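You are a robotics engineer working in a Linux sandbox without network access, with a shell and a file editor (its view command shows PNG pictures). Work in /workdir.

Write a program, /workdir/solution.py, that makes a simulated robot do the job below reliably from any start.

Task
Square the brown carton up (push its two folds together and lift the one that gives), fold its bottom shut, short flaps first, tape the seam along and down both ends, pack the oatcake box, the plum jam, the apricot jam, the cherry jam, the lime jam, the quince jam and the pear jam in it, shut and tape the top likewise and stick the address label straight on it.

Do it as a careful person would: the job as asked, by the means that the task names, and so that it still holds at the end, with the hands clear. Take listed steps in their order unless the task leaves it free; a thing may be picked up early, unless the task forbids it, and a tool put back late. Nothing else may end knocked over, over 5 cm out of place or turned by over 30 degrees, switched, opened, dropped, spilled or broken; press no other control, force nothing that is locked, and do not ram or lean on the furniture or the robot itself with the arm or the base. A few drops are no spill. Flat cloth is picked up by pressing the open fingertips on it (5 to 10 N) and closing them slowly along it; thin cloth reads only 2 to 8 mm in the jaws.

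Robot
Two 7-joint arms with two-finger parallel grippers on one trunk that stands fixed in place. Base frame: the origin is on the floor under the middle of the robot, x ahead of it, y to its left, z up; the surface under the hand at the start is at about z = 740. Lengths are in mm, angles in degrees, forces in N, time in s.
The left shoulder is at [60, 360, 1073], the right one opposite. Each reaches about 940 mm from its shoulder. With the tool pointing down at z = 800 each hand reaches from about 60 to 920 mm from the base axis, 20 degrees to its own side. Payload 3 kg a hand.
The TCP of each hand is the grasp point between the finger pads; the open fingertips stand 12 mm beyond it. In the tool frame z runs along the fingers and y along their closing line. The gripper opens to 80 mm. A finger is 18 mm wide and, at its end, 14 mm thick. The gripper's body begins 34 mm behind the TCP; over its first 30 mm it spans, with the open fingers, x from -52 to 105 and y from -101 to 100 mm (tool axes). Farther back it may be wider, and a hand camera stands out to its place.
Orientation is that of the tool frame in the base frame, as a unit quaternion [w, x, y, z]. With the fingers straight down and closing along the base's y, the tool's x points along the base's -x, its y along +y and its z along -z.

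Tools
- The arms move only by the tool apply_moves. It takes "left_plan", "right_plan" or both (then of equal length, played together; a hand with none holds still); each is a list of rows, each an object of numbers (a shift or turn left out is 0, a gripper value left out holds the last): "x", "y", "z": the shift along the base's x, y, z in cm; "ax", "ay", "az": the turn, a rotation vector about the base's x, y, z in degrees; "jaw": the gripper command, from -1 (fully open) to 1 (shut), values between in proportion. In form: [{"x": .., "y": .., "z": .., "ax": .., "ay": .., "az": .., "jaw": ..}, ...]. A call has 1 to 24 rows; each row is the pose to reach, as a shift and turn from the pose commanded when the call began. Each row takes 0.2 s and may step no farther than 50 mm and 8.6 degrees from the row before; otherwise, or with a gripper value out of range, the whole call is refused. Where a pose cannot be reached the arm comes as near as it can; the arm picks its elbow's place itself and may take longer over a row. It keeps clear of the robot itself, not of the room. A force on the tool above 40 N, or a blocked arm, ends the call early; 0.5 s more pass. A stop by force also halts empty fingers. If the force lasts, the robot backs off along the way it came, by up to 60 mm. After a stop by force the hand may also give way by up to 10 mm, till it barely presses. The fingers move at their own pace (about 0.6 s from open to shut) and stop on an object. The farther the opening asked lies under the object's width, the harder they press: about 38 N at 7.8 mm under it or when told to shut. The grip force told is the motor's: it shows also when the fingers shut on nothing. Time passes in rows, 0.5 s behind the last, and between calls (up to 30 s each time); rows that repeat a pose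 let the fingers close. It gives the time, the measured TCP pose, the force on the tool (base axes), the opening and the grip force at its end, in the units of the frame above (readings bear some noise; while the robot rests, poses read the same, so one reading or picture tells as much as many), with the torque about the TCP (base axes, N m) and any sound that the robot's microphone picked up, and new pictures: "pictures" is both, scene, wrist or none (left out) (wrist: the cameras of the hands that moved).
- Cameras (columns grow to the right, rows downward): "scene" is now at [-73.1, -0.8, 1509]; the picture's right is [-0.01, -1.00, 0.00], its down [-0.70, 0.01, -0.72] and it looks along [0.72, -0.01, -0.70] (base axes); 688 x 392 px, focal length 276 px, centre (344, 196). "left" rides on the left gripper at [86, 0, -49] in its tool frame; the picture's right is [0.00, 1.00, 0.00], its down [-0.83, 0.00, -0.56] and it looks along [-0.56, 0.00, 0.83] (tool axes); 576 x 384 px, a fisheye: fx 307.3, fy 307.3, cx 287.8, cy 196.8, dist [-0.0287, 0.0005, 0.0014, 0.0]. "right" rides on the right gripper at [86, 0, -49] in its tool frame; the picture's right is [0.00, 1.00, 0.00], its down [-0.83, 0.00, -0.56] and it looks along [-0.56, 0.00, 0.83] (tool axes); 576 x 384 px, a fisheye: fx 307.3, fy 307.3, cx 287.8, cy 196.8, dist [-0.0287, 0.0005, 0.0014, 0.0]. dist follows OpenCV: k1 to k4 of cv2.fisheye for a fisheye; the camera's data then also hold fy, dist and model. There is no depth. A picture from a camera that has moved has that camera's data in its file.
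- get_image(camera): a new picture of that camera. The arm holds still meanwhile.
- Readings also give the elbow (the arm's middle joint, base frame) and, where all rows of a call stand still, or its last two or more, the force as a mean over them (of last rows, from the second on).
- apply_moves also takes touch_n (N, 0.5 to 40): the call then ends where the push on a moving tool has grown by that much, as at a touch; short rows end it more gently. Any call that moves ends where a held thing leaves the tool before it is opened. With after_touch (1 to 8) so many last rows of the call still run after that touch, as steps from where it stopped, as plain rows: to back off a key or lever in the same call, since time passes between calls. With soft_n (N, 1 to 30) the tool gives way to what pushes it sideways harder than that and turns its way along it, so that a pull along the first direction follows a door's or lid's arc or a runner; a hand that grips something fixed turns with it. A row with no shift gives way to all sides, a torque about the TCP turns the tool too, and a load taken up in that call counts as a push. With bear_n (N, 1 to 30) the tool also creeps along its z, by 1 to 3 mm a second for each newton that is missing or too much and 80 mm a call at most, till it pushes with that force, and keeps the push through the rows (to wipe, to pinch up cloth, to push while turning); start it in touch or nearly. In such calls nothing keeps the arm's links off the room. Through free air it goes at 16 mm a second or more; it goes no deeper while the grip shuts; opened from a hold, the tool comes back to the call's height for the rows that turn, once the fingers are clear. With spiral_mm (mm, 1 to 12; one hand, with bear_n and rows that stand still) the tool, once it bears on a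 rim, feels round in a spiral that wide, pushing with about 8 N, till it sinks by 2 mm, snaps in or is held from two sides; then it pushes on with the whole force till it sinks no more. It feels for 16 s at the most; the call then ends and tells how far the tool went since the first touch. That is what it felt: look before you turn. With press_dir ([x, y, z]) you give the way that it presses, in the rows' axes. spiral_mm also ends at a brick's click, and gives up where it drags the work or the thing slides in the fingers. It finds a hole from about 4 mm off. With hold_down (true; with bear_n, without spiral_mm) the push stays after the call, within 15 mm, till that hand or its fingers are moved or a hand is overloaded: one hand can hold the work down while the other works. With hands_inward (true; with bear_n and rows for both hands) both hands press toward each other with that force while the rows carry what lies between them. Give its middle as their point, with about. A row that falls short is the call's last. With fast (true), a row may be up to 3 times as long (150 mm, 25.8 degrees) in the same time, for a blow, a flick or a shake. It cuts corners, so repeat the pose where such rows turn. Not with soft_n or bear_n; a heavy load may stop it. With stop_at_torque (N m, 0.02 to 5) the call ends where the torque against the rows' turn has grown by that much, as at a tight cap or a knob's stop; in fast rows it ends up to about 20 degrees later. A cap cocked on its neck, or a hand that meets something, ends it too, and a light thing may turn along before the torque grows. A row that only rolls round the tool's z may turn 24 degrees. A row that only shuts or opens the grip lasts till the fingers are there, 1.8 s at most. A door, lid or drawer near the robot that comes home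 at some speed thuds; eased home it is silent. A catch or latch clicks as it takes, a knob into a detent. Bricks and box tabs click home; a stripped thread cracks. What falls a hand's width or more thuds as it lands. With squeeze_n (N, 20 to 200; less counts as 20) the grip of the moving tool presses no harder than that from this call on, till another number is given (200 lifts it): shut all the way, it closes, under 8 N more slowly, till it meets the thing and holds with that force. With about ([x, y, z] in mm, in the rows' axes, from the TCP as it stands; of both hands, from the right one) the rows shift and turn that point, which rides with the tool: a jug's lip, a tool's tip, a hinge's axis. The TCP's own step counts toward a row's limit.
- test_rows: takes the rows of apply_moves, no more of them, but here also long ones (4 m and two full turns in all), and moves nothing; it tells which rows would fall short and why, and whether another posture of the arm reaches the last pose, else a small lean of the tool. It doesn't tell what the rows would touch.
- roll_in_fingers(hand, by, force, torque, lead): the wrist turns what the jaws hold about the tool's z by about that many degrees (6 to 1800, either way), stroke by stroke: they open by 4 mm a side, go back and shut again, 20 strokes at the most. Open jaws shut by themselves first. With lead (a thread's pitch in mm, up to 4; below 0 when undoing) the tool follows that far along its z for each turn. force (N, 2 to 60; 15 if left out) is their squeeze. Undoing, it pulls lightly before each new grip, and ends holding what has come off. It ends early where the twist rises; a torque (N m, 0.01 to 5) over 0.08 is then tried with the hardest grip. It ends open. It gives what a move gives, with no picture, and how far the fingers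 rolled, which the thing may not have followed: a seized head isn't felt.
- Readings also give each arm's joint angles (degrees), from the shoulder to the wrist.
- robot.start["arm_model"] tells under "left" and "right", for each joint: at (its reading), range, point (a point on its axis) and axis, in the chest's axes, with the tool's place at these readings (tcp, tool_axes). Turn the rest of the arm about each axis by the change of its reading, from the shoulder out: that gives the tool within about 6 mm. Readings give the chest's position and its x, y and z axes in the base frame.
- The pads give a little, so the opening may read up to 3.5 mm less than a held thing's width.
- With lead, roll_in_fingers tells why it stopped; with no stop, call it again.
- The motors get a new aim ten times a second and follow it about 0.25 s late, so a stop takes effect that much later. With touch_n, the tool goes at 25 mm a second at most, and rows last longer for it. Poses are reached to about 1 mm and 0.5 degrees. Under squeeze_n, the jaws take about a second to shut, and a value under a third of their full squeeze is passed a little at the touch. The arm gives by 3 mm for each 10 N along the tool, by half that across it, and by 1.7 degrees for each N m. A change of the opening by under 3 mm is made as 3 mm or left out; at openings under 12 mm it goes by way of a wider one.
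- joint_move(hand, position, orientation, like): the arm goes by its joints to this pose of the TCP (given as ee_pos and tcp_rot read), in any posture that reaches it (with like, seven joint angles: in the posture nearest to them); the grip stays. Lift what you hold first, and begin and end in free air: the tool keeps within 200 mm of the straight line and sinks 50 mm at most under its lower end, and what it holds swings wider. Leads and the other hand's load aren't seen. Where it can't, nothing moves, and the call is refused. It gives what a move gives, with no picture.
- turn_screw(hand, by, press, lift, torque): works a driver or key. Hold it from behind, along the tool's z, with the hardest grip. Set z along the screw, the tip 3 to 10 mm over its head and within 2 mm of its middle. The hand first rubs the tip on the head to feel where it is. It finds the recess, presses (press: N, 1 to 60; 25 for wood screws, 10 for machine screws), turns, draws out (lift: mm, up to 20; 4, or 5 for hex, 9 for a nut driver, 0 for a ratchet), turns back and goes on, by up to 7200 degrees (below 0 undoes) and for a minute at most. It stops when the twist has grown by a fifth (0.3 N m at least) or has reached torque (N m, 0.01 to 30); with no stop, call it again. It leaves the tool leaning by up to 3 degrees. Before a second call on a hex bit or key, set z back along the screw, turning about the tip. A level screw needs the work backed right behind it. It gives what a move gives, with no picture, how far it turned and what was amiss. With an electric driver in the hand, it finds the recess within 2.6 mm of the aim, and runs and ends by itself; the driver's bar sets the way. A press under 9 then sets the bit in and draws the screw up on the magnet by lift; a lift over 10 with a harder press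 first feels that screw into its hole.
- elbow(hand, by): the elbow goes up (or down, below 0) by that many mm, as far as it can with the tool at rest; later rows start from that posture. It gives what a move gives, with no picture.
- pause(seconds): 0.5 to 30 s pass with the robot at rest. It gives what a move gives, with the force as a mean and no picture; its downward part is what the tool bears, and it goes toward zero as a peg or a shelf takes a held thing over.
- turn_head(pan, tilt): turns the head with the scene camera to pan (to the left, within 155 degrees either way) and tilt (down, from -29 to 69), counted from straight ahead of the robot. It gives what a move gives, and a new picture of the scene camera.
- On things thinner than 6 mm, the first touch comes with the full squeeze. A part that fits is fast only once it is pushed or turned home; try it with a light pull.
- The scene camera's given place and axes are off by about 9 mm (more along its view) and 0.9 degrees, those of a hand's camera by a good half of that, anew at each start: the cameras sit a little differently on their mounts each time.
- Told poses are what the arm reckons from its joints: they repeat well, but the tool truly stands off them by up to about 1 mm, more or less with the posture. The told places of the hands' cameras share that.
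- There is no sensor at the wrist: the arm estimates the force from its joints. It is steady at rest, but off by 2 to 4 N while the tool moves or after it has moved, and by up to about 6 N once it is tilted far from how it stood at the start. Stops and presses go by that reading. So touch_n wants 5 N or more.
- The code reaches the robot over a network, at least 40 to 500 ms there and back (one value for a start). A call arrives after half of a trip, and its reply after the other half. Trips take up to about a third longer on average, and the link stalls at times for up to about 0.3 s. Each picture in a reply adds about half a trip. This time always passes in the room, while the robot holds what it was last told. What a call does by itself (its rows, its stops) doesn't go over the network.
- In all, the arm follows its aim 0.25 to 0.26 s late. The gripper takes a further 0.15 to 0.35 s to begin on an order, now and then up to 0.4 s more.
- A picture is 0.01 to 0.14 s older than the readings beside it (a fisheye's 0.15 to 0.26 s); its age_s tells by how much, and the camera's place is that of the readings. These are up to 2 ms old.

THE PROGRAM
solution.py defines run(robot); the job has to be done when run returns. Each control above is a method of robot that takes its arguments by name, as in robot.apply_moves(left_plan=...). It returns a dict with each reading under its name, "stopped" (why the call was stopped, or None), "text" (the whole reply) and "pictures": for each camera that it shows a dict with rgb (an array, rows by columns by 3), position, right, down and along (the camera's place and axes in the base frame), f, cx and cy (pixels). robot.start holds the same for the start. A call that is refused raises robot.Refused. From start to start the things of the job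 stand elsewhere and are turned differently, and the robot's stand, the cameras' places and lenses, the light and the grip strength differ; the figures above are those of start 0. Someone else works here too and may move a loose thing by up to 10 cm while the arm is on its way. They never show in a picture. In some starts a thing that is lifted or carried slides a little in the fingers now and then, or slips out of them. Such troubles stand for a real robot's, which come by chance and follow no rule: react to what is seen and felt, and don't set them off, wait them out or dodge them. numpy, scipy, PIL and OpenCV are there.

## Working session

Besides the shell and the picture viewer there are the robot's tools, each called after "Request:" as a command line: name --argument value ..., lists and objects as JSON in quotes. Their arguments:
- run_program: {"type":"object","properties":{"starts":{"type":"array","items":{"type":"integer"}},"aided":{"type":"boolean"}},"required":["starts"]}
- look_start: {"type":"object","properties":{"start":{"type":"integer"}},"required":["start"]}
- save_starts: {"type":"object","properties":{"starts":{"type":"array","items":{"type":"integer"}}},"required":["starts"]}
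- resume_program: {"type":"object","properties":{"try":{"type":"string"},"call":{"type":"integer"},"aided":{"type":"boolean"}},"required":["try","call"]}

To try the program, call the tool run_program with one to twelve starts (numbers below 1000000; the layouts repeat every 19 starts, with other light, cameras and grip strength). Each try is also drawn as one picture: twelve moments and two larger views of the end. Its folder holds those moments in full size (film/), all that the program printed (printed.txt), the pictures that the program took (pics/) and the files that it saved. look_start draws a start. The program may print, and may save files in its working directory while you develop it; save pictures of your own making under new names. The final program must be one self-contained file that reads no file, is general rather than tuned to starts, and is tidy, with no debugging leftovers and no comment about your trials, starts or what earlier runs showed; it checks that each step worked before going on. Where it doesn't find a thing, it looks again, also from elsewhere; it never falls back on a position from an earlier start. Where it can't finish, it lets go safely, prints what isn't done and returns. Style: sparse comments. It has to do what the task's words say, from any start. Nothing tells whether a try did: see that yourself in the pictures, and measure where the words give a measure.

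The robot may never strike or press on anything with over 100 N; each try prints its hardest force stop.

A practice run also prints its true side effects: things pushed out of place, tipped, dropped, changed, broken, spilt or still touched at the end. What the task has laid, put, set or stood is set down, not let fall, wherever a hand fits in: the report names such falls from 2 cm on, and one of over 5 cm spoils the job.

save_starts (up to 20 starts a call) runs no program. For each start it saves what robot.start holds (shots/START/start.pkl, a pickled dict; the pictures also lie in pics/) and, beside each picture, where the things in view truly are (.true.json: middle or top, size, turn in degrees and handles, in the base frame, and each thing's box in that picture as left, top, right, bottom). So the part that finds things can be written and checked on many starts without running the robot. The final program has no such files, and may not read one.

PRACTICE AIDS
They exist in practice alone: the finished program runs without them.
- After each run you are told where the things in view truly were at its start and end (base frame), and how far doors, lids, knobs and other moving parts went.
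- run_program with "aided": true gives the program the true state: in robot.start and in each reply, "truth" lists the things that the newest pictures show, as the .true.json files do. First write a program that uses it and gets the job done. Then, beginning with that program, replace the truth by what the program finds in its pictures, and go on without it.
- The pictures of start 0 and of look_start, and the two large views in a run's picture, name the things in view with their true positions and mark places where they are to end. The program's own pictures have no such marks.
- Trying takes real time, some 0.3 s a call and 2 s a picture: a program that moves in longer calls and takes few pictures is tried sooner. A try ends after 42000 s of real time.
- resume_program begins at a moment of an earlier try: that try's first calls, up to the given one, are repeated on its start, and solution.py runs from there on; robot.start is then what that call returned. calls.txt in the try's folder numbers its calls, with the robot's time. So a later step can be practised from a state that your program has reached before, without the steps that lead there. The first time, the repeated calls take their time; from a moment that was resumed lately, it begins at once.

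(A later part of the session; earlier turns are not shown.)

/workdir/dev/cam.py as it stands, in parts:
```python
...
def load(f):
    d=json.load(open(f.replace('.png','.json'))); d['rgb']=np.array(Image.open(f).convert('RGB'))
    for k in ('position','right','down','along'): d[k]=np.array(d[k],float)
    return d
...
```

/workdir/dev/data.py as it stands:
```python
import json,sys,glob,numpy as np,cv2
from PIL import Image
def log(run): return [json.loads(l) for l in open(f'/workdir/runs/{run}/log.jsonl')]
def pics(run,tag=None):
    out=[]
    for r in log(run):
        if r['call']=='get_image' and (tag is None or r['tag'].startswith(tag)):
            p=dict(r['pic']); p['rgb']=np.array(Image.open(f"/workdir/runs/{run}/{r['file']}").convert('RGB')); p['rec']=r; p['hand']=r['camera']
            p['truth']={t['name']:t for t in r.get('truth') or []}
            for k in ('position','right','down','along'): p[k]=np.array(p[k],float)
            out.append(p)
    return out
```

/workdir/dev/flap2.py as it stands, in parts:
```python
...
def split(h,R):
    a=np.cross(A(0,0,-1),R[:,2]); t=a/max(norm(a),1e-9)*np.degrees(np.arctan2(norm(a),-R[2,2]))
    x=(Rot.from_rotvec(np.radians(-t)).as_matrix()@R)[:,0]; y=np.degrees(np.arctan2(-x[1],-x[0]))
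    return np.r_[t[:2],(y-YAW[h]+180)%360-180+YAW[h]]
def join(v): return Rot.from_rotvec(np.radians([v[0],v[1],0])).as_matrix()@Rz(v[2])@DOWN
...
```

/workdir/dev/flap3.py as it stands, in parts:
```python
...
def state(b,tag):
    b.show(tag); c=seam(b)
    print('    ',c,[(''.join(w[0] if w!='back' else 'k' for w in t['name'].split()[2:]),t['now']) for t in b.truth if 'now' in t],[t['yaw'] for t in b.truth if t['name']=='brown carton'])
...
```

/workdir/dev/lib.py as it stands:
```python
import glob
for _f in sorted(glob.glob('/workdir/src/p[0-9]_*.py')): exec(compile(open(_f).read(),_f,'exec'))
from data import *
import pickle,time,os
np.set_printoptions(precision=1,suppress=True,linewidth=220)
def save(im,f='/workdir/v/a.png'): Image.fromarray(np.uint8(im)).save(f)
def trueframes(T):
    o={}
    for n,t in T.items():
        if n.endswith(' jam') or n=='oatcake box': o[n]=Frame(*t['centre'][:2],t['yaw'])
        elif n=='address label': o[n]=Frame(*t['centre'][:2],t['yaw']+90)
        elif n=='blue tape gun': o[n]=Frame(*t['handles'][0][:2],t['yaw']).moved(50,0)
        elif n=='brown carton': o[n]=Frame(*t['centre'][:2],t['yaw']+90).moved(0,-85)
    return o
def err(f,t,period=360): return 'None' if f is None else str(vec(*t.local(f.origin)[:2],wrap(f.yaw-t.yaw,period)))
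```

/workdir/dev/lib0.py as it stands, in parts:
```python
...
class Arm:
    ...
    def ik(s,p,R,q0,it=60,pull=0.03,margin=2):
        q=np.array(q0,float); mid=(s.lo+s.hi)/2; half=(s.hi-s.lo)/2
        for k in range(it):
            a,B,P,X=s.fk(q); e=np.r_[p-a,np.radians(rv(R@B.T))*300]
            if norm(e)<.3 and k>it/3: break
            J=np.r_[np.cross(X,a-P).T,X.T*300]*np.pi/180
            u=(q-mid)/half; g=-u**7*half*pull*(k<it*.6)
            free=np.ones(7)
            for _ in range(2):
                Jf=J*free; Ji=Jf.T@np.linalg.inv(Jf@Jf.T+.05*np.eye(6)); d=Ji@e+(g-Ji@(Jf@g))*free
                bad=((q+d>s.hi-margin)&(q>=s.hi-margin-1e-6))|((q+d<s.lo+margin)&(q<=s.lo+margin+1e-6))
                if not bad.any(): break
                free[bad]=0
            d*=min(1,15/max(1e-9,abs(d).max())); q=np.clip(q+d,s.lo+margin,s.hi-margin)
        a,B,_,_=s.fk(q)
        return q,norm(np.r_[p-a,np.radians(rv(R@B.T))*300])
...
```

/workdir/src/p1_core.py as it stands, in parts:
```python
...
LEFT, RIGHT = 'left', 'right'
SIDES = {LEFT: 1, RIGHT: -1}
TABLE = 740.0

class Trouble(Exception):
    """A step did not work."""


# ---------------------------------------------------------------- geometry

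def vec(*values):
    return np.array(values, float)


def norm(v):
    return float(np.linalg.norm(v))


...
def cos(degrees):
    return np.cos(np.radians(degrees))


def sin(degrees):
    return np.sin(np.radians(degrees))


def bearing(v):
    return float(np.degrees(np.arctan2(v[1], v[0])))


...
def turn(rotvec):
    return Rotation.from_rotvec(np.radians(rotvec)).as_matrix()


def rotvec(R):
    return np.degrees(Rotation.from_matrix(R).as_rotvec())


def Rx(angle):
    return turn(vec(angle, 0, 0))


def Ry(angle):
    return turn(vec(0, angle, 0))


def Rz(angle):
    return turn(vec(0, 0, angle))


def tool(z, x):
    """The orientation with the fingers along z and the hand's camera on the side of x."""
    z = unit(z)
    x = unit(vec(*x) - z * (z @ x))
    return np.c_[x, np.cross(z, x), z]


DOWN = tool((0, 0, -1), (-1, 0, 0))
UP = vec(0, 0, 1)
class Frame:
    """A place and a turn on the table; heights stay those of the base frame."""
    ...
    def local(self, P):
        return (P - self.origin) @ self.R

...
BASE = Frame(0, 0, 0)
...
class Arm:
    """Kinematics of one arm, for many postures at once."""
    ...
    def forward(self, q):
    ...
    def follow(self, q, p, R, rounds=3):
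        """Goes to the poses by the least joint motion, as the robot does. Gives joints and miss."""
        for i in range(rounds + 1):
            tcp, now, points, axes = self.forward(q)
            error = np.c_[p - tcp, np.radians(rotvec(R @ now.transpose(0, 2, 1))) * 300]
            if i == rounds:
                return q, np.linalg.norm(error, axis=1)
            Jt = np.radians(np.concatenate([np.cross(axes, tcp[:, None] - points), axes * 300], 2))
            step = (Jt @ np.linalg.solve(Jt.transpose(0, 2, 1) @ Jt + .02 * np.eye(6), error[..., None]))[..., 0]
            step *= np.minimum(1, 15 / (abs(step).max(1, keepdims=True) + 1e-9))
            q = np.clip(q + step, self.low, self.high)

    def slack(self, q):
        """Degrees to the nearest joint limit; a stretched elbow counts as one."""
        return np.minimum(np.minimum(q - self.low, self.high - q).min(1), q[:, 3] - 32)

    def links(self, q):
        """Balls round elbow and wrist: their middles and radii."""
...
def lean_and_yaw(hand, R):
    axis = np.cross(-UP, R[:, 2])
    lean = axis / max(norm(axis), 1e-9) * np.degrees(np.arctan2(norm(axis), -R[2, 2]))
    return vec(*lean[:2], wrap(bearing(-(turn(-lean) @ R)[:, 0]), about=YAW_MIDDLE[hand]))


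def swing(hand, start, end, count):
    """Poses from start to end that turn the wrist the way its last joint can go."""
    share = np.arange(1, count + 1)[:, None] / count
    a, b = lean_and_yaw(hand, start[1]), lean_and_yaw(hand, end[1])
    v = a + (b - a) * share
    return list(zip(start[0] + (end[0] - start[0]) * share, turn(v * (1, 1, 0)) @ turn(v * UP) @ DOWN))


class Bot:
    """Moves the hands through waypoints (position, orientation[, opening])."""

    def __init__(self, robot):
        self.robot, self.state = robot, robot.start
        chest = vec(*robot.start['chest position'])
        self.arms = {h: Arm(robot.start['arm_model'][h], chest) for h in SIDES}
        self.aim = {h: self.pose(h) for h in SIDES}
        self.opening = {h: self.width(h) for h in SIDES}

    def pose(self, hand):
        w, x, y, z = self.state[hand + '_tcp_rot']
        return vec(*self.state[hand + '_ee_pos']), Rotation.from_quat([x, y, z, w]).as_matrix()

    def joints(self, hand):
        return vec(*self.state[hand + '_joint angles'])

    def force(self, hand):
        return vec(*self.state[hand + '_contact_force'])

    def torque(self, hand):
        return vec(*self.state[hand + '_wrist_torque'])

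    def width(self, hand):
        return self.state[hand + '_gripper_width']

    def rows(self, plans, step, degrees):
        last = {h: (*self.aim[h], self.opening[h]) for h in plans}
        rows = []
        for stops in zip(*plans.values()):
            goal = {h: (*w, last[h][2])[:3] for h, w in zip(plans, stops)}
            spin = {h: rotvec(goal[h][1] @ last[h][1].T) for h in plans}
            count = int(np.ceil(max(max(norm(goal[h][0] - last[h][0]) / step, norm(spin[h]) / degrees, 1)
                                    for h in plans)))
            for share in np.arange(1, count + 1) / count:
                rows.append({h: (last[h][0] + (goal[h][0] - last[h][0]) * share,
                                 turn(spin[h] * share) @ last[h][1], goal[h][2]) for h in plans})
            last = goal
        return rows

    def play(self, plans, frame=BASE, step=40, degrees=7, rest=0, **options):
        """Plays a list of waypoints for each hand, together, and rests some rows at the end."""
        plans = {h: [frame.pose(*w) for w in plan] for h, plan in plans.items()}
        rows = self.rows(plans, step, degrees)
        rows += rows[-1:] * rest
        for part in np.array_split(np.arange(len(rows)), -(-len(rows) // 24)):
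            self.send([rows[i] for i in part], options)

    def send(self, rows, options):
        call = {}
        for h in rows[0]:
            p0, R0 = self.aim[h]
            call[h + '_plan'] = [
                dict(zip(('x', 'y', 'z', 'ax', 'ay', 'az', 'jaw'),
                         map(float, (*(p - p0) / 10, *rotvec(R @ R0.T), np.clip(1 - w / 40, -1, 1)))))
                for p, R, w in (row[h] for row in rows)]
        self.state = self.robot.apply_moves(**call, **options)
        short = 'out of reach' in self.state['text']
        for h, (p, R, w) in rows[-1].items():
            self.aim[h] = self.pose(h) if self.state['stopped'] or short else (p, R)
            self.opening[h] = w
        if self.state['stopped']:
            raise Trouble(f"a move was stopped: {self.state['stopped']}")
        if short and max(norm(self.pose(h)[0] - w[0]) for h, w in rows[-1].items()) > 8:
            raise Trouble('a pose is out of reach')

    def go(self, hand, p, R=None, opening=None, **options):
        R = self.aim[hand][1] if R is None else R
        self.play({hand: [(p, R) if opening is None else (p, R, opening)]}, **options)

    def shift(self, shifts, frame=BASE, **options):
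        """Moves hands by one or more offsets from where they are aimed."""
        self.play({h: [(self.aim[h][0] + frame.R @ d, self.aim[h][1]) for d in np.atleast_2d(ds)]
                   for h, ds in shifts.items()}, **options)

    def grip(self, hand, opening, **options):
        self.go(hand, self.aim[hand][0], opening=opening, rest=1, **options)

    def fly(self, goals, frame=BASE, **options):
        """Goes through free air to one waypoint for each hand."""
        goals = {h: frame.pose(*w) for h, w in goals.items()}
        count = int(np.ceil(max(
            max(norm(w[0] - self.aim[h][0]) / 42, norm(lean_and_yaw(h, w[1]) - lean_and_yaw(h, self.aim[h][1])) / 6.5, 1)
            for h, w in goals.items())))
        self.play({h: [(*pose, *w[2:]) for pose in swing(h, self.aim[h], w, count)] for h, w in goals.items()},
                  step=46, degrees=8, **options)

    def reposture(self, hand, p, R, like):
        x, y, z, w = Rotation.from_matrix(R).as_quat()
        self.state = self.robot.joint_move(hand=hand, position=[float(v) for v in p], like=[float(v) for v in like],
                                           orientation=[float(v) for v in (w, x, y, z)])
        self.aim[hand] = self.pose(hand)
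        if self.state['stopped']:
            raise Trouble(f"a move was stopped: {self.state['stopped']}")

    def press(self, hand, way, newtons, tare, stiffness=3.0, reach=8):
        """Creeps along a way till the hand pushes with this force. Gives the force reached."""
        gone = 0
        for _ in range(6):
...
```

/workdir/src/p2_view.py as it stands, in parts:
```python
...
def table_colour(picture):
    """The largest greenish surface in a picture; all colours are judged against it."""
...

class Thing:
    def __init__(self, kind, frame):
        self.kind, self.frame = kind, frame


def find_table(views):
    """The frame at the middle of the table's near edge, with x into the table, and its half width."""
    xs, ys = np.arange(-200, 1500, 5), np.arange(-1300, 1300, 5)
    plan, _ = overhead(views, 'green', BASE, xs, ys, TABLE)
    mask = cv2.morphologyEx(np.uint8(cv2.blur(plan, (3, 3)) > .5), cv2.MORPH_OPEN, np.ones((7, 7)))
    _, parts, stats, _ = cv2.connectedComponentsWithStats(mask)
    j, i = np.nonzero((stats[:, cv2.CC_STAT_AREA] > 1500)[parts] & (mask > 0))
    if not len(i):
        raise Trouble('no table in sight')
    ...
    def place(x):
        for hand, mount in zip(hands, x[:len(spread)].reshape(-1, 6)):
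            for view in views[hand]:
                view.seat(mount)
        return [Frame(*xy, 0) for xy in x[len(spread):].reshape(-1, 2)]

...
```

```bash
cd /workdir/src && python3 - <<'E'
s=open('p1_core.py').read()
i=s.index('class Bot:')
s=s[:i]
s=s.replace('''class Trouble(Exception):
    """A step did not work."""
''','''class Trouble(Exception):
    """A step did not work."""


class Stopped(Trouble):
    """A move ended early."""
''')
s=s.replace('''def swing(hand, start, end, count):
    """Poses from start to end that turn the wrist the way its last joint can go."""
    share = np.arange(1, count + 1)[:, None] / count
    a, b = lean_and_yaw(hand, start[1]), lean_and_yaw(hand, end[1])
    v = a + (b - a) * share
    return list(zip(start[0] + (end[0] - start[0]) * share, turn(v * (1, 1, 0)) @ turn(v * UP) @ DOWN))
''','''def swing(hand, start, end):
    """Poses from start to end that turn the wrist the way its last joint can go."""
    a, b = lean_and_yaw(hand, start[1]), lean_and_yaw(hand, end[1])
    count = int(max(norm(end[0] - start[0]) / 44, norm(b - a) / 7)) + 1
    share = np.arange(1, count + 1)[:, None] / count
    v = a + (b - a) * share
    return list(zip(start[0] + (end[0] - start[0]) * share, turn(v * (1, 1, 0)) @ turn(v * UP) @ DOWN))


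def subdivide(paths, step, degrees):
    """Cuts paths of waypoints (position, orientation[, opening]) into short rows that run together."""
    rows, last = [], [path[0] for path in paths]
    for stops in list(zip(*paths))[1:]:
        goals = [(*w, *old[len(w):]) for w, old in zip(stops, last)]
        moves = [(w[0] - old[0], rotvec(w[1] @ old[1].T)) for w, old in zip(goals, last)]
        count = int(max(max(norm(d) / step, norm(r) / degrees) for d, r in moves)) + 1
        for share in np.arange(1, count + 1) / count:
            rows.append([(old[0] + d * share, turn(r * share) @ old[1], *w[2:])
                         for old, (d, r), w in zip(last, moves, goals)])
        last = goals
    return rows
''')
s+='''class Bot:
    """Moves the hands through waypoints."""

    def __init__(self, robot):
        self.robot, self.state = robot, robot.start
        self.aim = {h: self.pose(h) for h in SIDES}
        self.opening = {h: self.width(h) for h in SIDES}
        self.heard = ''

    def pose(self, hand):
        w, x, y, z = self.state[hand + '_tcp_rot']
        return vec(*self.state[hand + '_ee_pos']), Rotation.from_quat([x, y, z, w]).as_matrix()

    def joints(self, hand):
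        return vec(*self.state[hand + '_joint angles'])

    def force(self, hand):
        return vec(*self.state[hand + '_contact_force'])

    def torque(self, hand):
        return vec(*self.state[hand + '_wrist_torque'])

    def width(self, hand):
        return self.state[hand + '_gripper_width']

    def play(self, paths, frame=BASE, step=40, degrees=7, rest=0, **options):
        """Plays a path for each hand, together, and rests some rows at the end."""
        count = max(map(len, paths.values()))
        rows = subdivide([[(*self.aim[h], self.opening[h])] + [frame.pose(*w) for w in (path + path[-1:] * count)[:count]]
                          for h, path in paths.items()], step, degrees)
        rows += rows[-1:] * rest
        for part in np.array_split(np.arange(len(rows)), -(-len(rows) // 24)):
            self.send(dict(zip(paths, zip(*(rows[i] for i in part)))), options)

    def send(self, rows, options):
        for h in rows:
            p0, R0 = self.aim[h]
            options = {**options, h + '_plan': [
                dict(zip(('x', 'y', 'z', 'ax', 'ay', 'az', 'jaw'),
                         map(float, (*(p - p0) / 10, *rotvec(R @ R0.T), np.clip(1 - w / 40, -1, 1)))))
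                for p, R, w in rows[h]]}
        self.state = self.robot.apply_moves(**options)
        self.heard += ' '.join(line for line in self.state['text'].split('\\n') if line.startswith('heard'))
        short = 'out of reach' in self.state['text']
        for h in rows:
            self.aim[h] = self.pose(h) if self.state['stopped'] or short else rows[h][-1][:2]
            self.opening[h] = rows[h][-1][2]
        if self.state['stopped']:
            raise Stopped(f"a move was stopped: {self.state['stopped']}")
        if short and max(norm(self.pose(h)[0] - rows[h][-1][0]) for h in rows) > 8:
            raise Trouble('a pose is out of reach')

    def shift(self, shifts, frame=BASE, **options):
        """Moves hands by one or more offsets from where they are aimed."""
        self.play({h: [(self.aim[h][0] + frame.R @ d, self.aim[h][1]) for d in np.atleast_2d(ds)]
                   for h, ds in shifts.items()}, **options)

    def grip(self, hand, opening, **options):
        self.play({hand: [(*self.aim[hand], opening)]}, rest=1, **options)
        return self.width(hand)

    def feel(self, hand, p, newtons=7):
        """Goes slowly to a place, and tells whether a touch ended the move."""
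        try:
            self.play({hand: [(p, self.aim[hand][1])]}, step=5, touch_n=newtons)
        except Stopped:
            return True
        return False

    def press(self, hands, push, newtons, stiffness, reach):
        """Creeps along each hand's way till push() reads this force. Gives the distance gone."""
        gone = 0
        for _ in range(6):
            step = np.clip((newtons - push()) / stiffness, max(-4, -reach - gone), min(4, reach - gone))
            if abs(newtons - push()) < max(2, newtons / 7) or abs(step) < .2:
                break
            self.shift({h: way * step for h, way in hands.items()}, step=3, rest=2)
            gone += step
        return gone

    def reposture(self, hand, p, R, like):
        x, y, z, w = Rotation.from_matrix(R).as_quat()
        self.state = self.robot.joint_move(hand=hand, position=[float(v) for v in p], like=[float(v) for v in like],
                                           orientation=[float(v) for v in (w, x, y, z)])
        self.aim[hand] = self.pose(hand)
        if self.state['stopped']:
            raise Stopped(f"a move was stopped: {self.state['stopped']}")


'''
open('p1_core.py','w').write(s)
s=open('p2_view.py').read()
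s=s.replace('''class Thing:
    def __init__(self, kind, frame):
        self.kind, self.frame = kind, frame
''','''class Thing:
    def __init__(self, kind, frame):
        self.kind, self.frame, self.name, self.blocks = kind, frame, kind.name, kind.blocks

    def gap(self, P):
        Q = self.frame.local(P)
        gap = np.inf
        for x, y, length, width, radius, top in self.blocks:
            beside = np.linalg.norm(np.maximum(abs(Q[..., :2] - (x, y)) - (length, width), 0), axis=-1) - radius
            over = Q[..., 2] - top
            gap = np.minimum(gap, np.where((beside > 0) & (over > 0), np.hypot(beside, over), np.maximum(beside, over)))
        return gap
''')
open('p2_view.py','w').write(s)
E
cat > p3_pilot.py <<'E'
# ---------------------------------------------------------------- routes

BODY = np.array([(x, y, z) for x in (-20, 20) for y in np.linspace(-103, 103, 9) for z in (-35, -115)]
                + [(x, y, z) for x, z in ((-52, -40), (45, -55), (73, -51), (101, -56), (108, -85), (-45, -160), (45, -160))
                   for y in (-24, 0, 24)])
AMPLE = 25


def hand_points(opening):
    fingers = [(x, side * (opening / 2 + t), z) for side in (-1, 1) for x in (-9, 9)
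               for t, z in ((0, 12), (14, 12), (0, -12), (20, -12), (26, -30))]
    return np.r_[BODY, fingers]


def raised(waypoint, z):
    return (vec(*waypoint[0][:2], max(z, waypoint[0][2])), *waypoint[1:])


def densify(path):
    return [path[0]] + [row[0] for row in subdivide([path], 50, 10)]


class Pilot(Bot):
    """Finds ways through free air, and postures that keep the arms off the room."""

    def __init__(self, robot):
        super().__init__(robot)
        chest = vec(*robot.start['chest position'])
        self.arms = {h: Arm(robot.start['arm_model'][h], chest) for h in SIDES}
        self.table, self.half_width = BASE, 600
        self.things = []
        self.load = {h: np.zeros((0, 3)) for h in SIDES}

    def gap(self, P, things):
        gap = self.half_width + 15 - abs(self.table.local(P)[..., 1])
        for thing in things:
            gap = np.minimum(gap, thing.gap(P))
        return gap

    def room(self, hand, p, R, opening=80, skip=None):
        """How far a hand and its load stay from walls and things at these poses."""
        P = p[..., None, :] + np.r_[hand_points(opening), self.load[hand]] @ R.swapaxes(-1, -2)
        return self.gap(P, [t for t in self.things if t is not skip]).min(-1)

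    def room_along(self, hand, path, **options):
        return self.room(hand, np.array([w[0] for w in path]), np.array([w[1] for w in path]), **options).min()

    def margin(self, hand, q):
        P, radii = self.arms[hand].links(q)
        gap = np.minimum(self.gap(P, self.things), P[..., 2] - TABLE) - radii
        trunk = np.hypot(P[..., 0], P[..., 1]).min(1) - 190
        return np.minimum(np.minimum(gap.min(1), trunk), 3 * self.arms[hand].slack(q))

    def trace(self, hand, q, path):
        """Follows a path from many postures at once. Gives the last postures and the least margins."""
        least = np.inf
        for w in path:
            q, miss = self.arms[hand].follow(q, *w[:2])
            least = np.minimum(least, self.margin(hand, q) - 20 * np.maximum(miss - 1, 0))
        return q, least

    def postures(self, hand, p, R):
        arm = self.arms[hand]
        share = np.random.default_rng(0).uniform(.15, .85, (160, 7))
        q, miss = arm.follow(arm.low + (arm.high - arm.low) * share, p, R, rounds=25)
        return q[(miss < .5) & (self.margin(hand, q) > 0)]

    def plan(self, hand, path, like=None):
        """A way to a path's start: its margin, the poses at its two ends and the postures to choose from."""
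        for z in max(self.aim[hand][0][2], path[0][0][2]) + np.arange(0, 400, 20):
            top, entry = raised(self.aim[hand], z), raised(path[0], z)
            flight = [top] + swing(hand, top, entry)
            P = np.array([p + np.r_[hand_points(80), self.load[hand]] @ R.T for p, R, *_ in flight])
            if min(thing.gap(P).min() for thing in self.things) > 20 if self.things else True:
                break
        onward = densify([entry] + path)
        q, _ = self.trace(hand, self.joints(hand)[None], densify([self.aim[hand], top]))
        there, margin = self.trace(hand, q, flight)
        margin = min(margin[0], self.trace(hand, there, onward)[1][0], self.room_along(hand, flight) + 10)
        if margin >= AMPLE and (like is None or norm(there - like) < 25):
            return margin, top, entry, []
        Q = self.postures(hand, *entry[:2])
        if not len(Q):
            return margin, top, entry, []
        margins = self.trace(hand, Q, onward)[1]
        other = self.pose(LEFT if hand == RIGHT else RIGHT)
        for share in np.linspace(.1, .9, 9):
            between = q + (Q - q) * share
            p, R, _, _ = self.arms[hand].forward(between)
            apart = np.linalg.norm(p - 80 * R[..., 2] - other[0] + 80 * other[1][:, 2], axis=1) - 200
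            stray = np.linalg.norm(p - top[0] - (entry[0] - top[0]) * share, axis=1)
            margins = np.min([margins, self.margin(hand, between) + 10, self.room(hand, p, R) + 10, apart,
                              220 - stray, p[:, 2] - z + 75], 0)
        merit = np.minimum(margins, 2 * AMPLE) - (.04 * np.linalg.norm(Q - q, axis=1) if like is None
                                                  else .25 * np.linalg.norm(Q - like, axis=1))
        best = np.argsort(-merit)[:4]
        if margins[best[0]] < margin + 3 and like is None:
            return margin, top, entry, []
        return margins[best[0]], top, entry, Q[best]

    def travel(self, paths, frame=BASE, like=None):
        """Brings each hand to the start of its path, in a posture that can do the rest."""
        paths = {h: [frame.pose(*w) for w in path] for h, path in paths.items()}
        plans = {h: self.plan(h, path, like) for h, path in paths.items()}
        if min(plan[0] for plan in plans.values()) < -5:
            raise Trouble('no safe way for the arm')
        self.glide({h: plan[1] for h, plan in plans.items()})
        flights = {}
        for h, (_, _, entry, postures) in plans.items():
            if len(postures):
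                self.take_posture(h, entry, postures)
            self.aim[h] = self.pose(h)
            flights[h] = [(*w, *entry[2:]) for w in swing(h, self.aim[h], entry)]
        self.play(flights, step=47, degrees=8)
        self.glide({h: path[0] for h, path in paths.items()})

    def glide(self, goals):
        if any(norm(w[0] - self.aim[h][0]) > .5 for h, w in goals.items()):
            self.play({h: [w] for h, w in goals.items()})

    def take_posture(self, hand, entry, postures):
        for like in postures:
            try:
                return self.reposture(hand, *entry[:2], like)
            except self.robot.Refused:
                pass
        raise Trouble('the arm cannot take the posture it needs')

    def begin(self, frame, legs, *args, hands=SIDES, like=None):
        """Travels to where a manoeuvre starts; gives its legs, ready to play."""
        legs = {h: legs(SIDES[h], *args) for h in hands}
        self.travel({h: sum(legs[h], []) for h in hands}, frame, like)
        return [dict(zip(hands, leg)) for leg in zip(*legs.values())]


E
cat > p4_moves.py <<'E'
# ---------------------------------------------------------------- manoeuvres, in the carton's frame
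# Its seam runs along y. A manoeuvre gives one hand's legs, each a list of waypoints.

LONG, SHORT, FLAP = 87, 122, 85              # hinges from the middle; a flap's length
RIM, HIGH_RIM = TABLE + 99, TABLE + 183      # the short flaps' hinges: top up, bottom up
LONG_RIM, LID = 4, 6                         # the long flaps' hinges and their top, over that


def lengthwise(side, lean):
    return Rx(-side * lean) @ DOWN


def crosswise(side, lean):
    return Rx(-side * lean) @ Rz(-side * 90) @ DOWN


def level(side, roll, dip):
    return Ry(-roll) @ tool((0, -side * cos(dip), -sin(dip)), (0, 0, 1))


def by_point(place, R, point, *opening):
    """The waypoint that brings a point of the tool to a place."""
    return (vec(*place) - R @ point, R, *opening)


def offset(waypoint, *shift):
    return (waypoint[0] + shift, *waypoint[1:])


def on_flap(hinge, way, angle, reach, R, opening, finger=0):
    """A fingertip behind a flap that has folded by an angle toward a way."""
    along, behind = way * sin(angle) + UP * cos(angle), UP * sin(angle) - way * cos(angle)
    lead = np.clip(-8 * behind @ R, -1, 1)
    point = vec(9 * lead[0], finger * (opening / 2 + 7) + 7 * lead[1], 12)
    return by_point(hinge + along * reach + 2 * behind, R, point, opening)


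def opening_legs(side):
    """Pushes the flat carton's folds together and lifts the right one."""
    def left(angle, push):
        lean = np.interp(angle, (0, 16, 30, 50, 80), (-8, -8, 10, 10, 33))
        depth = np.interp(lean, (-8, 10), (6, 0))
        y = 205 - 110 * (1 - cos(angle)) + 3 * sin(angle) - push
        return by_point((0, y, TABLE + 1 + 18 * sin(max(lean, 10)) + depth * .8), crosswise(1, lean), (-9, 0, 12 - depth), 48)

    def right(angle, push):
        lean = np.interp(angle, (40, 88), (0, -40))
        depth = np.interp(angle, (0, 40, 50, 88), (7, 4, 8, 16))
        y = -35 - 110 * (1 - cos(angle)) - 170 * cos(angle) - 4 * sin(angle) + push
        z = TABLE + np.interp(angle, (0, 5, 40, 50), (11, 5, -1, 3)) + 170 * sin(angle)
        return by_point((0, y, z), crosswise(-1, lean), (-9.5, 0, 12 - depth), 48)

    at = left if side > 0 else right
    return ([offset(at(0, -12), 0, 0, 90), offset(at(0, -12), 0, 0, 25)], [at(0, -12), at(0, 10)],
            [at(*step) for step in ((0, 14), (5, 14), (8, 14), (12, 12), (16, 9), (22, 7), (30, 6), (40, 5))],
            [at(angle, 2) for angle in (50, 60, 70, 80, 88)])


def clasp(side, frame, z, roll, dip, half=115):
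    """A hand's fingertips on the carton's end wall."""
    edge = 9 * np.sign(dip)
    return frame.pose(*by_point(vec(0, side * half, z) + Ry(-roll) @ vec(0, 0, edge), level(side, roll, dip), (edge, 0, 12), 72))


def tumbling_legs(side, start, goal, low, high, rolls, dips, carry):
    """Clasps the carton by its ends, turns it about its length and sets it down at the goal."""
    def at(share, z, half=115):
        frame = Frame(*(start.origin + (goal.origin - start.origin) * share)[:2], start.yaw + (goal.yaw - start.yaw) * share)
        return clasp(side, frame, z, np.interp(share, (0, 1), rolls), np.interp(share, np.linspace(0, 1, len(dips)), dips), half)

    return ([at(0, low + 150, 165), at(0, low + 20, 150), at(0, low, 140)], [at(0, low, 128), at(0, low, 118)],
            [at(share, carry) for share in np.linspace(0, 1, 13)] + [at(1, high + 8)], [at(1, high), at(1, high, 132)],
            [at(1, high + 20, 160), at(1, high + 150, 200)])


def crease_short_legs(side, rim, first):
    """Folds a short flap in and past level, from the angle at which it stands."""
    R, hinge, way = lengthwise(side, 12), vec(10, side * SHORT, rim), vec(0, -side, 0)
    fold = [on_flap(hinge, way, a, np.interp(a, (0, 45, 90, 135), (58, 52, 36, 28)), R, 80, -side) for a in range(0, 106, 7)]
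    lead = [offset(fold[0], 0, side * (FLAP * sin(-a) + min(5, -a / 4)), FLAP * (cos(a) - 1)) for a in np.arange(first, 0, 8)]
    start = (lead + fold)[0]
    return ([offset(start, 0, side * 30, 130), offset(start, 0, side * 15, 0)], lead + fold,
            fold[-2:-9:-2] + [offset(fold[-8], 0, side * 40, 110)])


def tuck_legs(side, rim):
    """One finger keeps a short flap down while the other draws a long flap over it."""
    end = -side

    def at(y, z, roll, opening):
        R = level(side, end * roll, 20)
        point = (-9, -end * np.sign(R[0, 1]) * (opening / 2 + 14), 12)
        return by_point((end * 29, side * y, rim + z), R, point, opening)

    def astride(angle):
        reach, roll = 58 - .22 * angle, angle
        for _ in range(4):
            out = 2 + 11.5 * abs(sin(angle - roll))
            d = vec(LONG - 29 - reach * sin(angle) + out * cos(angle), 8 + reach * cos(angle) + out * sin(angle))
            span = np.sqrt(d @ d - 11.5 ** 2)
            roll = bearing(d) - bearing((span, 11.5))
        return at(95, -11, roll, span - 14)

    pinch = [at(95, -11, roll, 80) for roll in (18, 22, 26, 30, 34)]
    for angle in (0, 5, 10, 15, 20, 25, 30, 35, 40, 46, 52, 58, 64):
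        pinch += [(*pinch[-1][:2], astride(angle)[2]), astride(angle)]
    ease = pinch[-2:-15:-2]
    return ([at(200, 170, 15, 80), at(160, 32, 15, 80)],
            [at(140, 32, 15, 80), at(97, 30, 15, 80), at(96, 0, 15, 80), at(95, -11, 15, 80)], pinch + ease,
            [offset(ease[-1], 0, 0, 27), offset(ease[-1], 0, side * 45, 32)], [offset(ease[-1], 0, side * 100, 130)])


def crease_long_legs(side, rim):
    R, hinge = crosswise(side, 28), vec(side * LONG, side * 6, rim + LONG_RIM)
    fold = [on_flap(hinge, vec(-side, 0, 0), a, 62, R, 56, -side * np.sign(R[0, 1])) for a in range(0, 91, 5)]
    return ([offset(fold[0], 0, side * 100, 110), offset(fold[0], side * 8, side * 20, 60), offset(fold[0], side * 8, 0, 0)],
            fold, [offset(fold[-1], side * 8, 0, 22), offset(fold[-1], side * 28, 0, 50)],
            [offset(fold[-1], side * 30, side * 20, 80), offset(fold[-1], side * 30, side * 150, 130)])


def hold_legs(side, rim):
    """Both fingers of one hand press the long flaps shut."""
    def at(angle):
        x, z = LONG - 67 * sin(angle) + 2 * cos(angle), 67 * cos(angle) + 2 * sin(angle)
        return by_point((0, side * 70, rim + LONG_RIM + z), crosswise(side, 28), (9, 0, 12), min(80, 2 * x))

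    shut = [at(a) for a in range(45, 91, 5)]
    return [offset(shut[0], 0, 0, 60), offset(shut[0], 0, 0, 8)], shut + [offset(shut[-1], 0, 0, -d) for d in (2, 4)]


def spread_short_legs(side):
    R, hinge = crosswise(side, 8), vec(0, side * SHORT, RIM + 2)
    fold = [on_flap(hinge, vec(0, side, 0), a, np.interp(a, (0, 30, 90), (68, 66, 62)), R, 60) for a in np.linspace(0, 115, 18)]
    return ([offset(fold[0], 0, -side * 12, 110), offset(fold[0], 0, -side * 12, 0)], fold,
            fold[15:6:-2] + [offset(fold[7], 0, 0, 90)])


def spread_long_legs(side):
    R, hinge = crosswise(side, 28), vec(side * LONG, side * 6, RIM + 6)
    fold = [on_flap(hinge, vec(side, 0, 0), a, 68, R, 30, side * np.sign(R[0, 1])) for a in range(0, 46, 5)]
    return ([offset(fold[0], -side * 10, side * 120, 110), offset(fold[0], -side * 10, side * 30, 80),
             offset(fold[0], -side * 10, 0, 0)], fold,
            fold[6::-3] + [offset(fold[0], 0, side * 30, 80), offset(fold[0], 0, side * 160, 130)])


ROLLER = vec(183, -31, TABLE + 29)
GUN_UPRIGHT = tool((1, 0, 0), (0, 0, 1)) @ DOWN.T


def taping_legs(side, grasp, top):
    """Rolls tape up the right wall, along the seam and down the left wall, and cuts it."""
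    def at(y, z, lean):
        G = Rx(lean) @ GUN_UPRIGHT
        return vec(0, y, top + z) + G @ (grasp[0] - ROLLER), G @ grasp[1]

    legs = ([(-165, 70, 5), (-165, -55, 8)], [(-142, -55, 8), (-132, -55, 8)],
            [(-132, -6, 8), (-135, 4, 8), (-134, 11, 8), (-128, 15, 8), (-114, 15, 8), (-108, 12, 8)],
            [(-10, 12, 8)], [(30, 11.5, -25), (100, 11.5, -66), (118, 11.5, -66)],
            [(124 + 12 * sin(a), 12 * cos(a), -66) for a in (0, 20, 45, 70, 90)] + [(130, -6, -66), (130, -57, -66)],
            [(130, -57, -36), (170, -57, -45)], [(170, 100, -30), (-120, 120, -10)])
    return [[at(*w) for w in leg] for leg in legs]


E
cat > ../dev/t3.py <<'E'
from lib import *
import sys
class Fake:
    start=pickle.load(open('/workdir/shots/0/start.pkl','rb'))
b=Pilot(Fake)
def best(hand,path,frame,like=None):
    path=[frame.pose(*w) for w in path]
    Q=b.postures(hand,*path[0][:2])
    if not len(Q): return -999,None
    m=b.trace(hand,Q,densify(path))[1]
    return m.max(),Q[m.argmax()]
def grasp(u,pitch): return vec(u,0,TABLE+29),Ry(-pitch)@DOWN
if __name__=='__main__':
  for ty in (-20,100):
    b.table=Frame(530,ty,0)
    for W in ((645,0,0),(660,30,0),(675,0,0),(675,50,0),(675,50,12),(675,100,0),(675,100,12)):
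        if abs(W[1]-ty)>101: continue
        F=Frame(*W); t=time.time(); out=[]
        for name,hs,fn in (('crs',SIDES,lambda s:crease_short_legs(s,RIM,-58)),('tuck',SIDES,lambda s:tuck_legs(s,RIM)),('tuckH',SIDES,lambda s:tuck_legs(s,HIGH_RIM)),('crl',SIDES,lambda s:crease_long_legs(s,RIM)),
            ('tape',[RIGHT],lambda s:taping_legs(s,grasp(0,0),RIM+6)),('tapeH',[RIGHT],lambda s:taping_legs(s,grasp(0,0),HIGH_RIM+6)),('tape15',[RIGHT],lambda s:taping_legs(s,grasp(-10,15),RIM+6))):
            out.append(name+' '+'/'.join('%d'%best(h,sum(fn(SIDES[h]),[]),F)[0] for h in hs))
        out.append('flip '+'/'.join('%d'%best(h,sum(tumbling_legs(SIDES[h],F,F,847,822,(180,0),(-12,-.01,-.01,-.01,.01,.01,6,13),920),[]),BASE)[0] for h in SIDES))
        print(ty,W,*out,round(time.time()-t,1))
E
cd ../dev && python3 t3.py
```

```text
-20 (645, 0, 0) crs 133/133 tuck 80/80 tuckH 79/164 crl 99/101 tape 13 tapeH 17 tape15 -299 flip 47/47 1.6
-20 (660, 30, 0) crs 133/133 tuck 80/80 tuckH 81/164 crl 92/124 tape -162 tapeH 25 tape15 -10781 flip 47/47 1.6
-20 (675, 0, 0) crs 133/133 tuck 80/80 tuckH 74/164 crl 45/116 tape 10 tapeH 14 tape15 -4251 flip 47/47 1.6
-20 (675, 50, 0) crs 123/133 tuck 70/80 tuckH 66/164 crl 77/126 tape -666 tapeH -495 tape15 -1397 flip 47/47 1.5
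-20 (675, 50, 12) crs 121/133 tuck 80/80 tuckH 75/92 crl 118/142 tape -999 tapeH -1330 tape15 -9708 flip 47/47 1.4
100 (645, 0, 0) crs 133/87 tuck 80/64 tuckH 79/59 crl 99/61 tape 13 tapeH 17 tape15 -299 flip 47/47 1.4
100 (660, 30, 0) crs 133/99 tuck 80/80 tuckH 81/88 crl 92/71 tape -162 tapeH 25 tape15 -10785 flip 47/47 1.5
100 (675, 0, 0) crs 133/91 tuck 80/62 tuckH 74/57 crl 45/65 tape 10 tapeH 14 tape15 -4251 flip 47/46 1.4
100 (675, 50, 0) crs 133/105 tuck 80/80 tuckH 80/106 crl 77/81 tape -666 tapeH -495 tape15 -1397 flip 47/47 1.5
100 (675, 50, 12) crs 133/121 tuck 80/80 tuckH 77/87 crl 121/83 tape -999 tapeH -999 tape15 -9712 flip 47/47 1.2
100 (675, 100, 0) crs 133/106 tuck 80/80 tuckH 87/114 crl 95/89 tape -1647 tapeH -1331 tape15 -2209 flip 47/47 1.4
100 (675, 100, 12) crs 133/123 tuck 80/77 tuckH 82/83 crl 134/92 tape -2643 tapeH -103 tape15 -1084 flip 47/47 1.4
```

```bash
cd /workdir/dev && cat > t4.py <<'E'
from t3 import *
a=b.arms[RIGHT]; print(a.low,a.high)
b.table=Frame(530,100,0)
def show(W,g,top):
    F=Frame(*W); legs=taping_legs(-1,g,top); path=sum(legs[:-1],[])
    m,q=best(RIGHT,path,F); print(W,m); q=q[None]; last=[]
    for leg in legs:
        P=densify(last+[F.pose(*w) for w in leg]); last=P[-1:]
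        q,m=b.trace(RIGHT,q,P); print('  ',q[0].round(),m.round(),a.links(q)[0][0,1].round())
show((645,0,0),grasp(0,0),RIM+6)
show((675,50,0),grasp(0,0),RIM+6)
show((645,0,0),grasp(0,15),RIM+6)
for g in ((0,0),(0,-12),(-10,15)):
  for W in ((645,0,-15),(645,0,0),(645,0,15),(645,0,30),(675,0,15),(645,-40,0),(675,-40,0),(675,-40,15),(645,50,15),(645,50,30),(600,50,0),(600,50,20)):
    print(g,W,['%d'%best(RIGHT,sum(taping_legs(-1,grasp(*g),top)[:-1],[]),Frame(*W))[0] for top in (RIM+6,HIGH_RIM+6)],end=' | ')
  print()
E
python3 t4.py
```

```text
[-164.  -99. -164.    6. -164.  -33. -209.] [164.  99. 164. 174. 164. 179. 119.]
(645, 0, 0) 13.02442664643732
   [  19.   13.   -1.  140. -160.   65.   -1.] [13.] [ 276. -287. 1398.]
   [  21.   15.    1.  138. -155.   65.   -3.] [13.] [ 277. -273. 1395.]
   [  22.    7.    2.  137. -151.   57.   -9.] [26.] [ 230. -285. 1426.]
   [  27.   13.    7.  128. -139.   60.  -17.] [40.] [ 245. -246. 1413.]
   [  50.   60.   11.   65. -118.   67. -119.] [26.] [ 287.  -78. 1227.]
   [  51.   72.   11.   53. -119.   67. -118.] [22.] [ 288.  -64. 1161.]
   [  50.   64.   12.   62. -120.   68.  -98.] [22.] [ 291.  -75. 1208.]
   [  23.   -2.    4.  129. -139.   45.  -41.] [28.] [ 166. -304. 1458.]
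(675, 50, 0) -666.8331877024652
   [ -27.   28.   49.  133. -162.   70.  -20.] [7.] [ 337. -383. 1363.]
   [ -24.   31.   50.  131. -159.   72.  -23.] [7.] [ 347. -372. 1354.]
   [ -26.   22.   55.  129. -151.   64.  -26.] [15.] [ 302. -354. 1396.]
   [ -14.   33.   55.  120. -146.   71.  -36.] [31.] [ 345. -328. 1361.]
   [  47.   88.   44.   23. -143.   64. -140.] [-251.] [ 295. -103. 1080.]
   [  37.   93.   66.   38. -164.   73. -138.] [-758.] [ 344. -128. 1048.]
   [  40.   92.   65.   31. -164.   70. -119.] [-749.] [ 328. -122. 1057.]
   [ 164.   25.  164.    6.  -30.   40. -209.] [-34737.] [ -69. -323. 1369.]
(645, 0, 0) -133.31860632586438
   [  61.   14.  -44.  134. -161.   38.    7.] [8.] [ 238. -244. 1412.]
   [  63.   16.  -43.  132. -156.   38.    4.] [8.] [ 235. -227. 1409.]
   [  66.    7.  -46.  130. -148.   32.  -10.] [25.] [ 205. -272. 1438.]
   [  71.   14.  -42.  122. -131.   32.  -18.] [45.] [ 202. -211. 1423.]
   [  69.   72.  -26.   46.  -69.   63. -133.] [-46.] [ 199.  -24. 1170.]
   [  70.   88.  -41.   30.  -49.   62. -137.] [-133.] [ 191.  -28. 1077.]
   [  25.   99.  -38.    6.  -40.  102. -159.] [-14140.] [ 350. -224. 1022.]
   [ -92.   21. -138.    6. -141.   96. -209.] [-24943.] [  55. -477. 1376.]
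(0, 0) (645, 0, -15) ['-1968', '-746'] | (0, 0) (645, 0, 0) ['13', '17'] | (0, 0) (645, 0, 15) ['-999', '-999'] | (0, 0) (645, 0, 30) ['-3500', '-1924'] | (0, 0) (675, 0, 15) ['-999', '-999'] | (0, 0) (645, -40, 0) ['-5', '-1'] | (0, 0) (675, -40, 0) ['-3', '-36'] | (0, 0) (675, -40, 15) ['-999', '-2590'] | (0, 0) (645, 50, 15) ['-999', '-999'] | (0, 0) (645, 50, 30) ['-3466', '-2292'] | (0, 0) (600, 50, 0) ['20', '39'] | (0, 0) (600, 50, 20) ['-999', '-999'] | 
(0, -12) (645, 0, -15) ['-481', '-155'] | (0, -12) (645, 0, 0) ['16', '17'] | (0, -12) (645, 0, 15) ['-999', '-999'] | (0, -12) (645, 0, 30) ['-1355', '-2330'] | (0, -12) (675, 0, 15) ['-999', '-999'] | (0, -12) (645, -40, 0) ['2', '2'] | (0, -12) (675, -40, 0) ['2', '1'] | (0, -12) (675, -40, 15) ['-999', '-999'] | (0, -12) (645, 50, 15) ['-999', '-999'] | (0, -12) (645, 50, 30) ['-1252', '-2023'] | (0, -12) (600, 50, 0) ['31', '41'] | (0, -12) (600, 50, 20) ['-999', '-999'] | 
(-10, 15) (645, 0, -15) ['-1905', '-1700'] | (-10, 15) (645, 0, 0) ['-299', '-90'] | (-10, 15) (645, 0, 15) ['-3161', '-2324'] | (-10, 15) (645, 0, 30) ['-562', '-178'] | (-10, 15) (675, 0, 15) ['-2718', '-1901'] | (-10, 15) (645, -40, 0) ['-167', '1'] | (-10, 15) (675, -40, 0) ['-115', '8'] | (-10, 15) (675, -40, 15) ['-2687', '-2665'] | (-10, 15) (645, 50, 15) ['-999', '-166'] | (-10, 15) (645, 50, 30) ['-2719', '-1364'] | (-10, 15) (600, 50, 0) ['-807', '-5648'] | (-10, 15) (600, 50, 20) ['-3200', '-3182'] | 
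```

```bash
cd /workdir/src && python3 - <<'E'
s=open('p1_core.py').read()
old=s[s.index("            step = (Jt @ np.linalg.solve"):s.index("    def slack(")]
new='''            for _ in range(2):
                step = (Jt @ np.linalg.solve(Jt.transpose(0, 2, 1) @ Jt + .05 * np.eye(6), error[..., None]))[..., 0]
                Jt = Jt * ~((q <= self.low) & (step < 0) | (q >= self.high) & (step > 0))[..., None]
            step *= np.minimum(1, 15 / (abs(step).max(1, keepdims=True) + 1e-9))
            q = np.clip(q + step, self.low, self.high)

'''
s=s.replace(old,new)
open('p1_core.py','w').write(s)
E
cd ../dev; cat > t4.py <<'E'
from t3 import *
b.table=Frame(530,100,0)
for g in ((0,0),(0,-10),(10,-10)):
  print(g,'y=',list(range(-40,101,20)))
  for x in (585,605,625,645,665):
    print(x,*['%5d/%-5d'%tuple(max(-99,best(RIGHT,sum(taping_legs(-1,grasp(*g),top)[:-1],[]),Frame(x,y,0))[0]) for top in (RIM+6,HIGH_RIM+6)) for y in range(-40,101,20)])
for yaw in (-8,-4,4,8):
    print('yaw',yaw,*['%5d/%-5d'%tuple(max(-99,best(RIGHT,sum(taping_legs(-1,grasp(0,0),top)[:-1],[]),Frame(620,y,yaw))[0]) for top in (RIM+6,HIGH_RIM+6)) for y in range(-40,101,20)])
E
python3 t4.py
```

```text
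(0, 0) y= [-40, -20, 0, 20, 40, 60, 80, 100]
585     3/7        11/18       19/28       26/37       30/44        9/31      -99/-7      -99/-99  
605     0/4         9/14       16/24       23/33       23/41      -99/26      -99/-99     -99/-99  
625     0/1         7/11       15/20       21/28        8/36      -99/-16     -99/-99     -99/-99  
645     0/0         5/8        13/17       18/25      -99/24      -99/-99     -99/-99     -99/-99  
665     0/-11       4/6        11/15      -40/23      -99/-99     -99/-99     -99/-99     -99/-99  
(0, -10) y= [-40, -20, 0, 20, 40, 60, 80, 100]
585     8/13       17/21       20/28       28/35       32/42       31/49       14/40      -99/11   
605     6/7        14/15       21/22       24/30       29/37       27/43      -99/38      -99/-99  
625     4/2        11/11       18/19       22/27       26/33        5/37      -99/-5      -99/-99  
645     3/1         8/9        15/17       22/24       24/29      -99/25      -99/-99     -99/-99  
665     2/1        10/7        17/14       20/22      -99/28      -99/-91     -99/-99     -99/-99  
(10, -10) y= [-40, -20, 0, 20, 40, 60, 80, 100]
585     9/12       17/19       20/27       28/34       32/41       33/47       24/47      -99/27   
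605     6/5        14/14       22/22       24/30       28/37       28/41        6/44      -99/-2   
625     4/3        11/11       19/19       24/27       27/33       25/38      -99/30      -99/-99  
645     3/1         9/9        16/17       23/24       24/29      -42/34      -99/-57     -99/-99  
665     2/1        10/8        18/15       22/22        6/28      -99/6       -99/-99     -99/-99  
yaw -8    39/47       45/56       -3/47      -99/-99     -99/-99     -99/-99     -99/-99     -99/-99  
yaw -4    19/24       26/34       33/43       10/49      -99/-13     -99/-99     -99/-99     -99/-99  
yaw 4   -99/-99     -99/-99     -13/0         4/8         9/17        9/24      -99/16      -99/-99  
yaw 8   -99/-99     -99/-99     -99/-99     -99/-99     -45/-37       0/4         2/12      -99/14   
```

```bash
cd /workdir/dev; cat t1.py; cat t2.py | head -30; python3 - <<'E'
from lib import *
for run in ('065_start0','065_start11','065_start13'):
    P=pics(run)
    for h in SIDES: print(run,h,*[np.round(table_colour(p)*(100,100,100)).astype(int) for p in P if p['hand']==h])
    T={}
    for p in P: T.update(p['truth'])
    print({k:(round(f.x),round(f.y),round(f.yaw)) for k,f in trueframes(T).items() if 'gun' in k or 'carton' in k})
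E
```

```text
from lib import *
for run in ('065_start0','065_start11','065_start13'):
    P=pics(run); T=trueframes({n:t for p in P for n,t in p['truth'].items()}); t0=time.time()
    G={h:table_colour([p for p in P if p['hand']==h][0]) for h in SIDES}
    V={h:[View(p,G[h],np.zeros(6)) for p in P if p['hand']==h][:5] for h in SIDES}; al=V[LEFT]+V[RIGHT]
    tb,w=find_table(al); mid=tb.moved(230,0)
    J=JAR.search(al,mid,560,1200,8); print(run,[round(s,2) for s,f in J])
    M=calibrate(V,[f for s,f in J[:6]]); print([m.round(2).tolist() for m in M.values()],time.time()-t0)
    tb,w=find_table(al);print(' table',tb.x,tb.y,tb.yaw,w)
    for s,f in J[:6]:
        n=min(T,key=lambda n:T[n].distance(f)); t=Frame(T[n].x,T[n].y,0); print(' ',n,err(JAR.fit(al,Frame(f.x,f.y,0)),t),*[err(g,t)[:-4] for g in (JAR.fit([v],Frame(f.x,f.y,0)) for h in SIDES for v in [View(p,G[h],M[h]) for p in P if p['hand']==h]) if g])
    for K,n,per in ((BOX,'oatcake box',180),(LABEL,'address label',180),(GUN,'blue tape gun',360),(FLAT,'brown carton',180)):
        s,f=K.search(al,mid,760,1200)[0]; print(' ',n,round(s,2),err(f,T[n],per),err(K.fit(al,f),T[n],per),*[err(g,T[n],per) for g in (K.fit([v],f) for v in al) if g])
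    print(time.time()-t0)
from lib import *
ims=[]
for run in ('065_start0','065_start11','065_start13'):
    P=pics(run); T=trueframes({n:t for p in P for n,t in p['truth'].items()})
    for h in SIDES:
        Q=[p for p in P if p['hand']==h]; G=table_colour(Q[0]); V=[View(p,G,np.zeros(6)) for p in Q]
        seen=[]
        for i,v in enumerate(V):
            for n,t in T.items():
                if 'jam' not in n: continue
                t=Frame(t.x,t.y,0); s,f=JAR.search([v],t,96,96)[0]
                f=JAR.fit([v],f) if s>.5 and f.distance(t)<22 else None
                if f: seen.append((v,t,JAR.sightings(v,f,3)[0],i,n))
        def res(x):
            for v in V: v.seat(x[:6]); v.focal=vec(307.3,307.3)*(1+x[6]/100)
            return np.concatenate([misses(v,t,s[0]*vec(1+x[7]/24,1+x[7]/24,1)+UP*x[8],s[1],s[2]) for v,t,s,_,_ in seen])
        for free in ([0,1,2,3,4,5],[0,1,2,3,4,5,7],[0,1,2,3,4,5,7,8],range(9)):
            free=list(free)
            def full(y): x=np.zeros(9); x[free]=y; return x
            r=least_squares(lambda y:res(full(y)),np.zeros(len(free)),loss='cauchy',x_scale='jac'); print(run,h,len(seen),full(r.x).round(2).tolist(),np.median(abs(r.fun)).round(2))
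        if run[-1]=='0':
          for v,t,s,i,n in seen[:10]:
            c=v.project(t.at(0,0,800)); k=4; o=c-30
            im=cv2.warpAffine(v.rgb,np.array([[k,0,-k*o[0]],[0,k,-k*o[1]]]),(240,240),flags=cv2.INTER_CUBIC)
            for u in s[1]: cv2.circle(im,tuple(np.int32((u-o)*k+.5)),1,(255,0,0),-1)
            for u in v.project(t.points(JAR.P)): cv2.circle(im,tuple(np.int32((u-o)*k+.5)),0,(0,0,255),-1)
            ims.append(np.clip(im,0,255))
save(np.vstack([np.hstack(ims[i:i+5]) for i in range(0,20,5)]))
065_start0 left [ -4 -25 471] [ -4 -26 444] [ -4 -26 445] [ -4 -25 454] [ -4 -25 448] [ -4 -26 456] [ -4 -26 446]
065_start0 right [-14 -18 460] [-14 -18 458] [-14 -18 454] [-14 -17 460] [-14 -17 459] [-14 -18 459] [-15 -18 450]
{'blue tape gun': (794, -395, 10), 'brown carton': (720, -15, 0)}
065_start11 left [ -9 -25 463] [ -9 -25 460] [ -9 -25 448] [ -9 -25 448] [ -9 -25 451] [ -9 -25 446] [ -9 -25 454]
065_start11 right [ -8 -27 454] [ -8 -27 451] [ -7 -27 449] [ -7 -26 450] [ -7 -26 451] [ -7 -26 463] [ -8 -27 447]
{'brown carton': (705, 107, -3), 'blue tape gun': (912, -326, 22)}
065_start13 left [ -5 -23 489] [ -5 -24 475] [ -5 -24 470] [ -4 -24 468] [ -4 -23 472] [ -5 -24 473] [ -5 -24 472]
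065_start13 right [-11 -21 479] [-11 -22 474] [-11 -21 467] [-11 -21 473] [-11 -21 463] [-11 -21 474] [-32  28 412]
{'brown carton': (698, 95, 23), 'blue tape gun': (797, -306, 13)}
```

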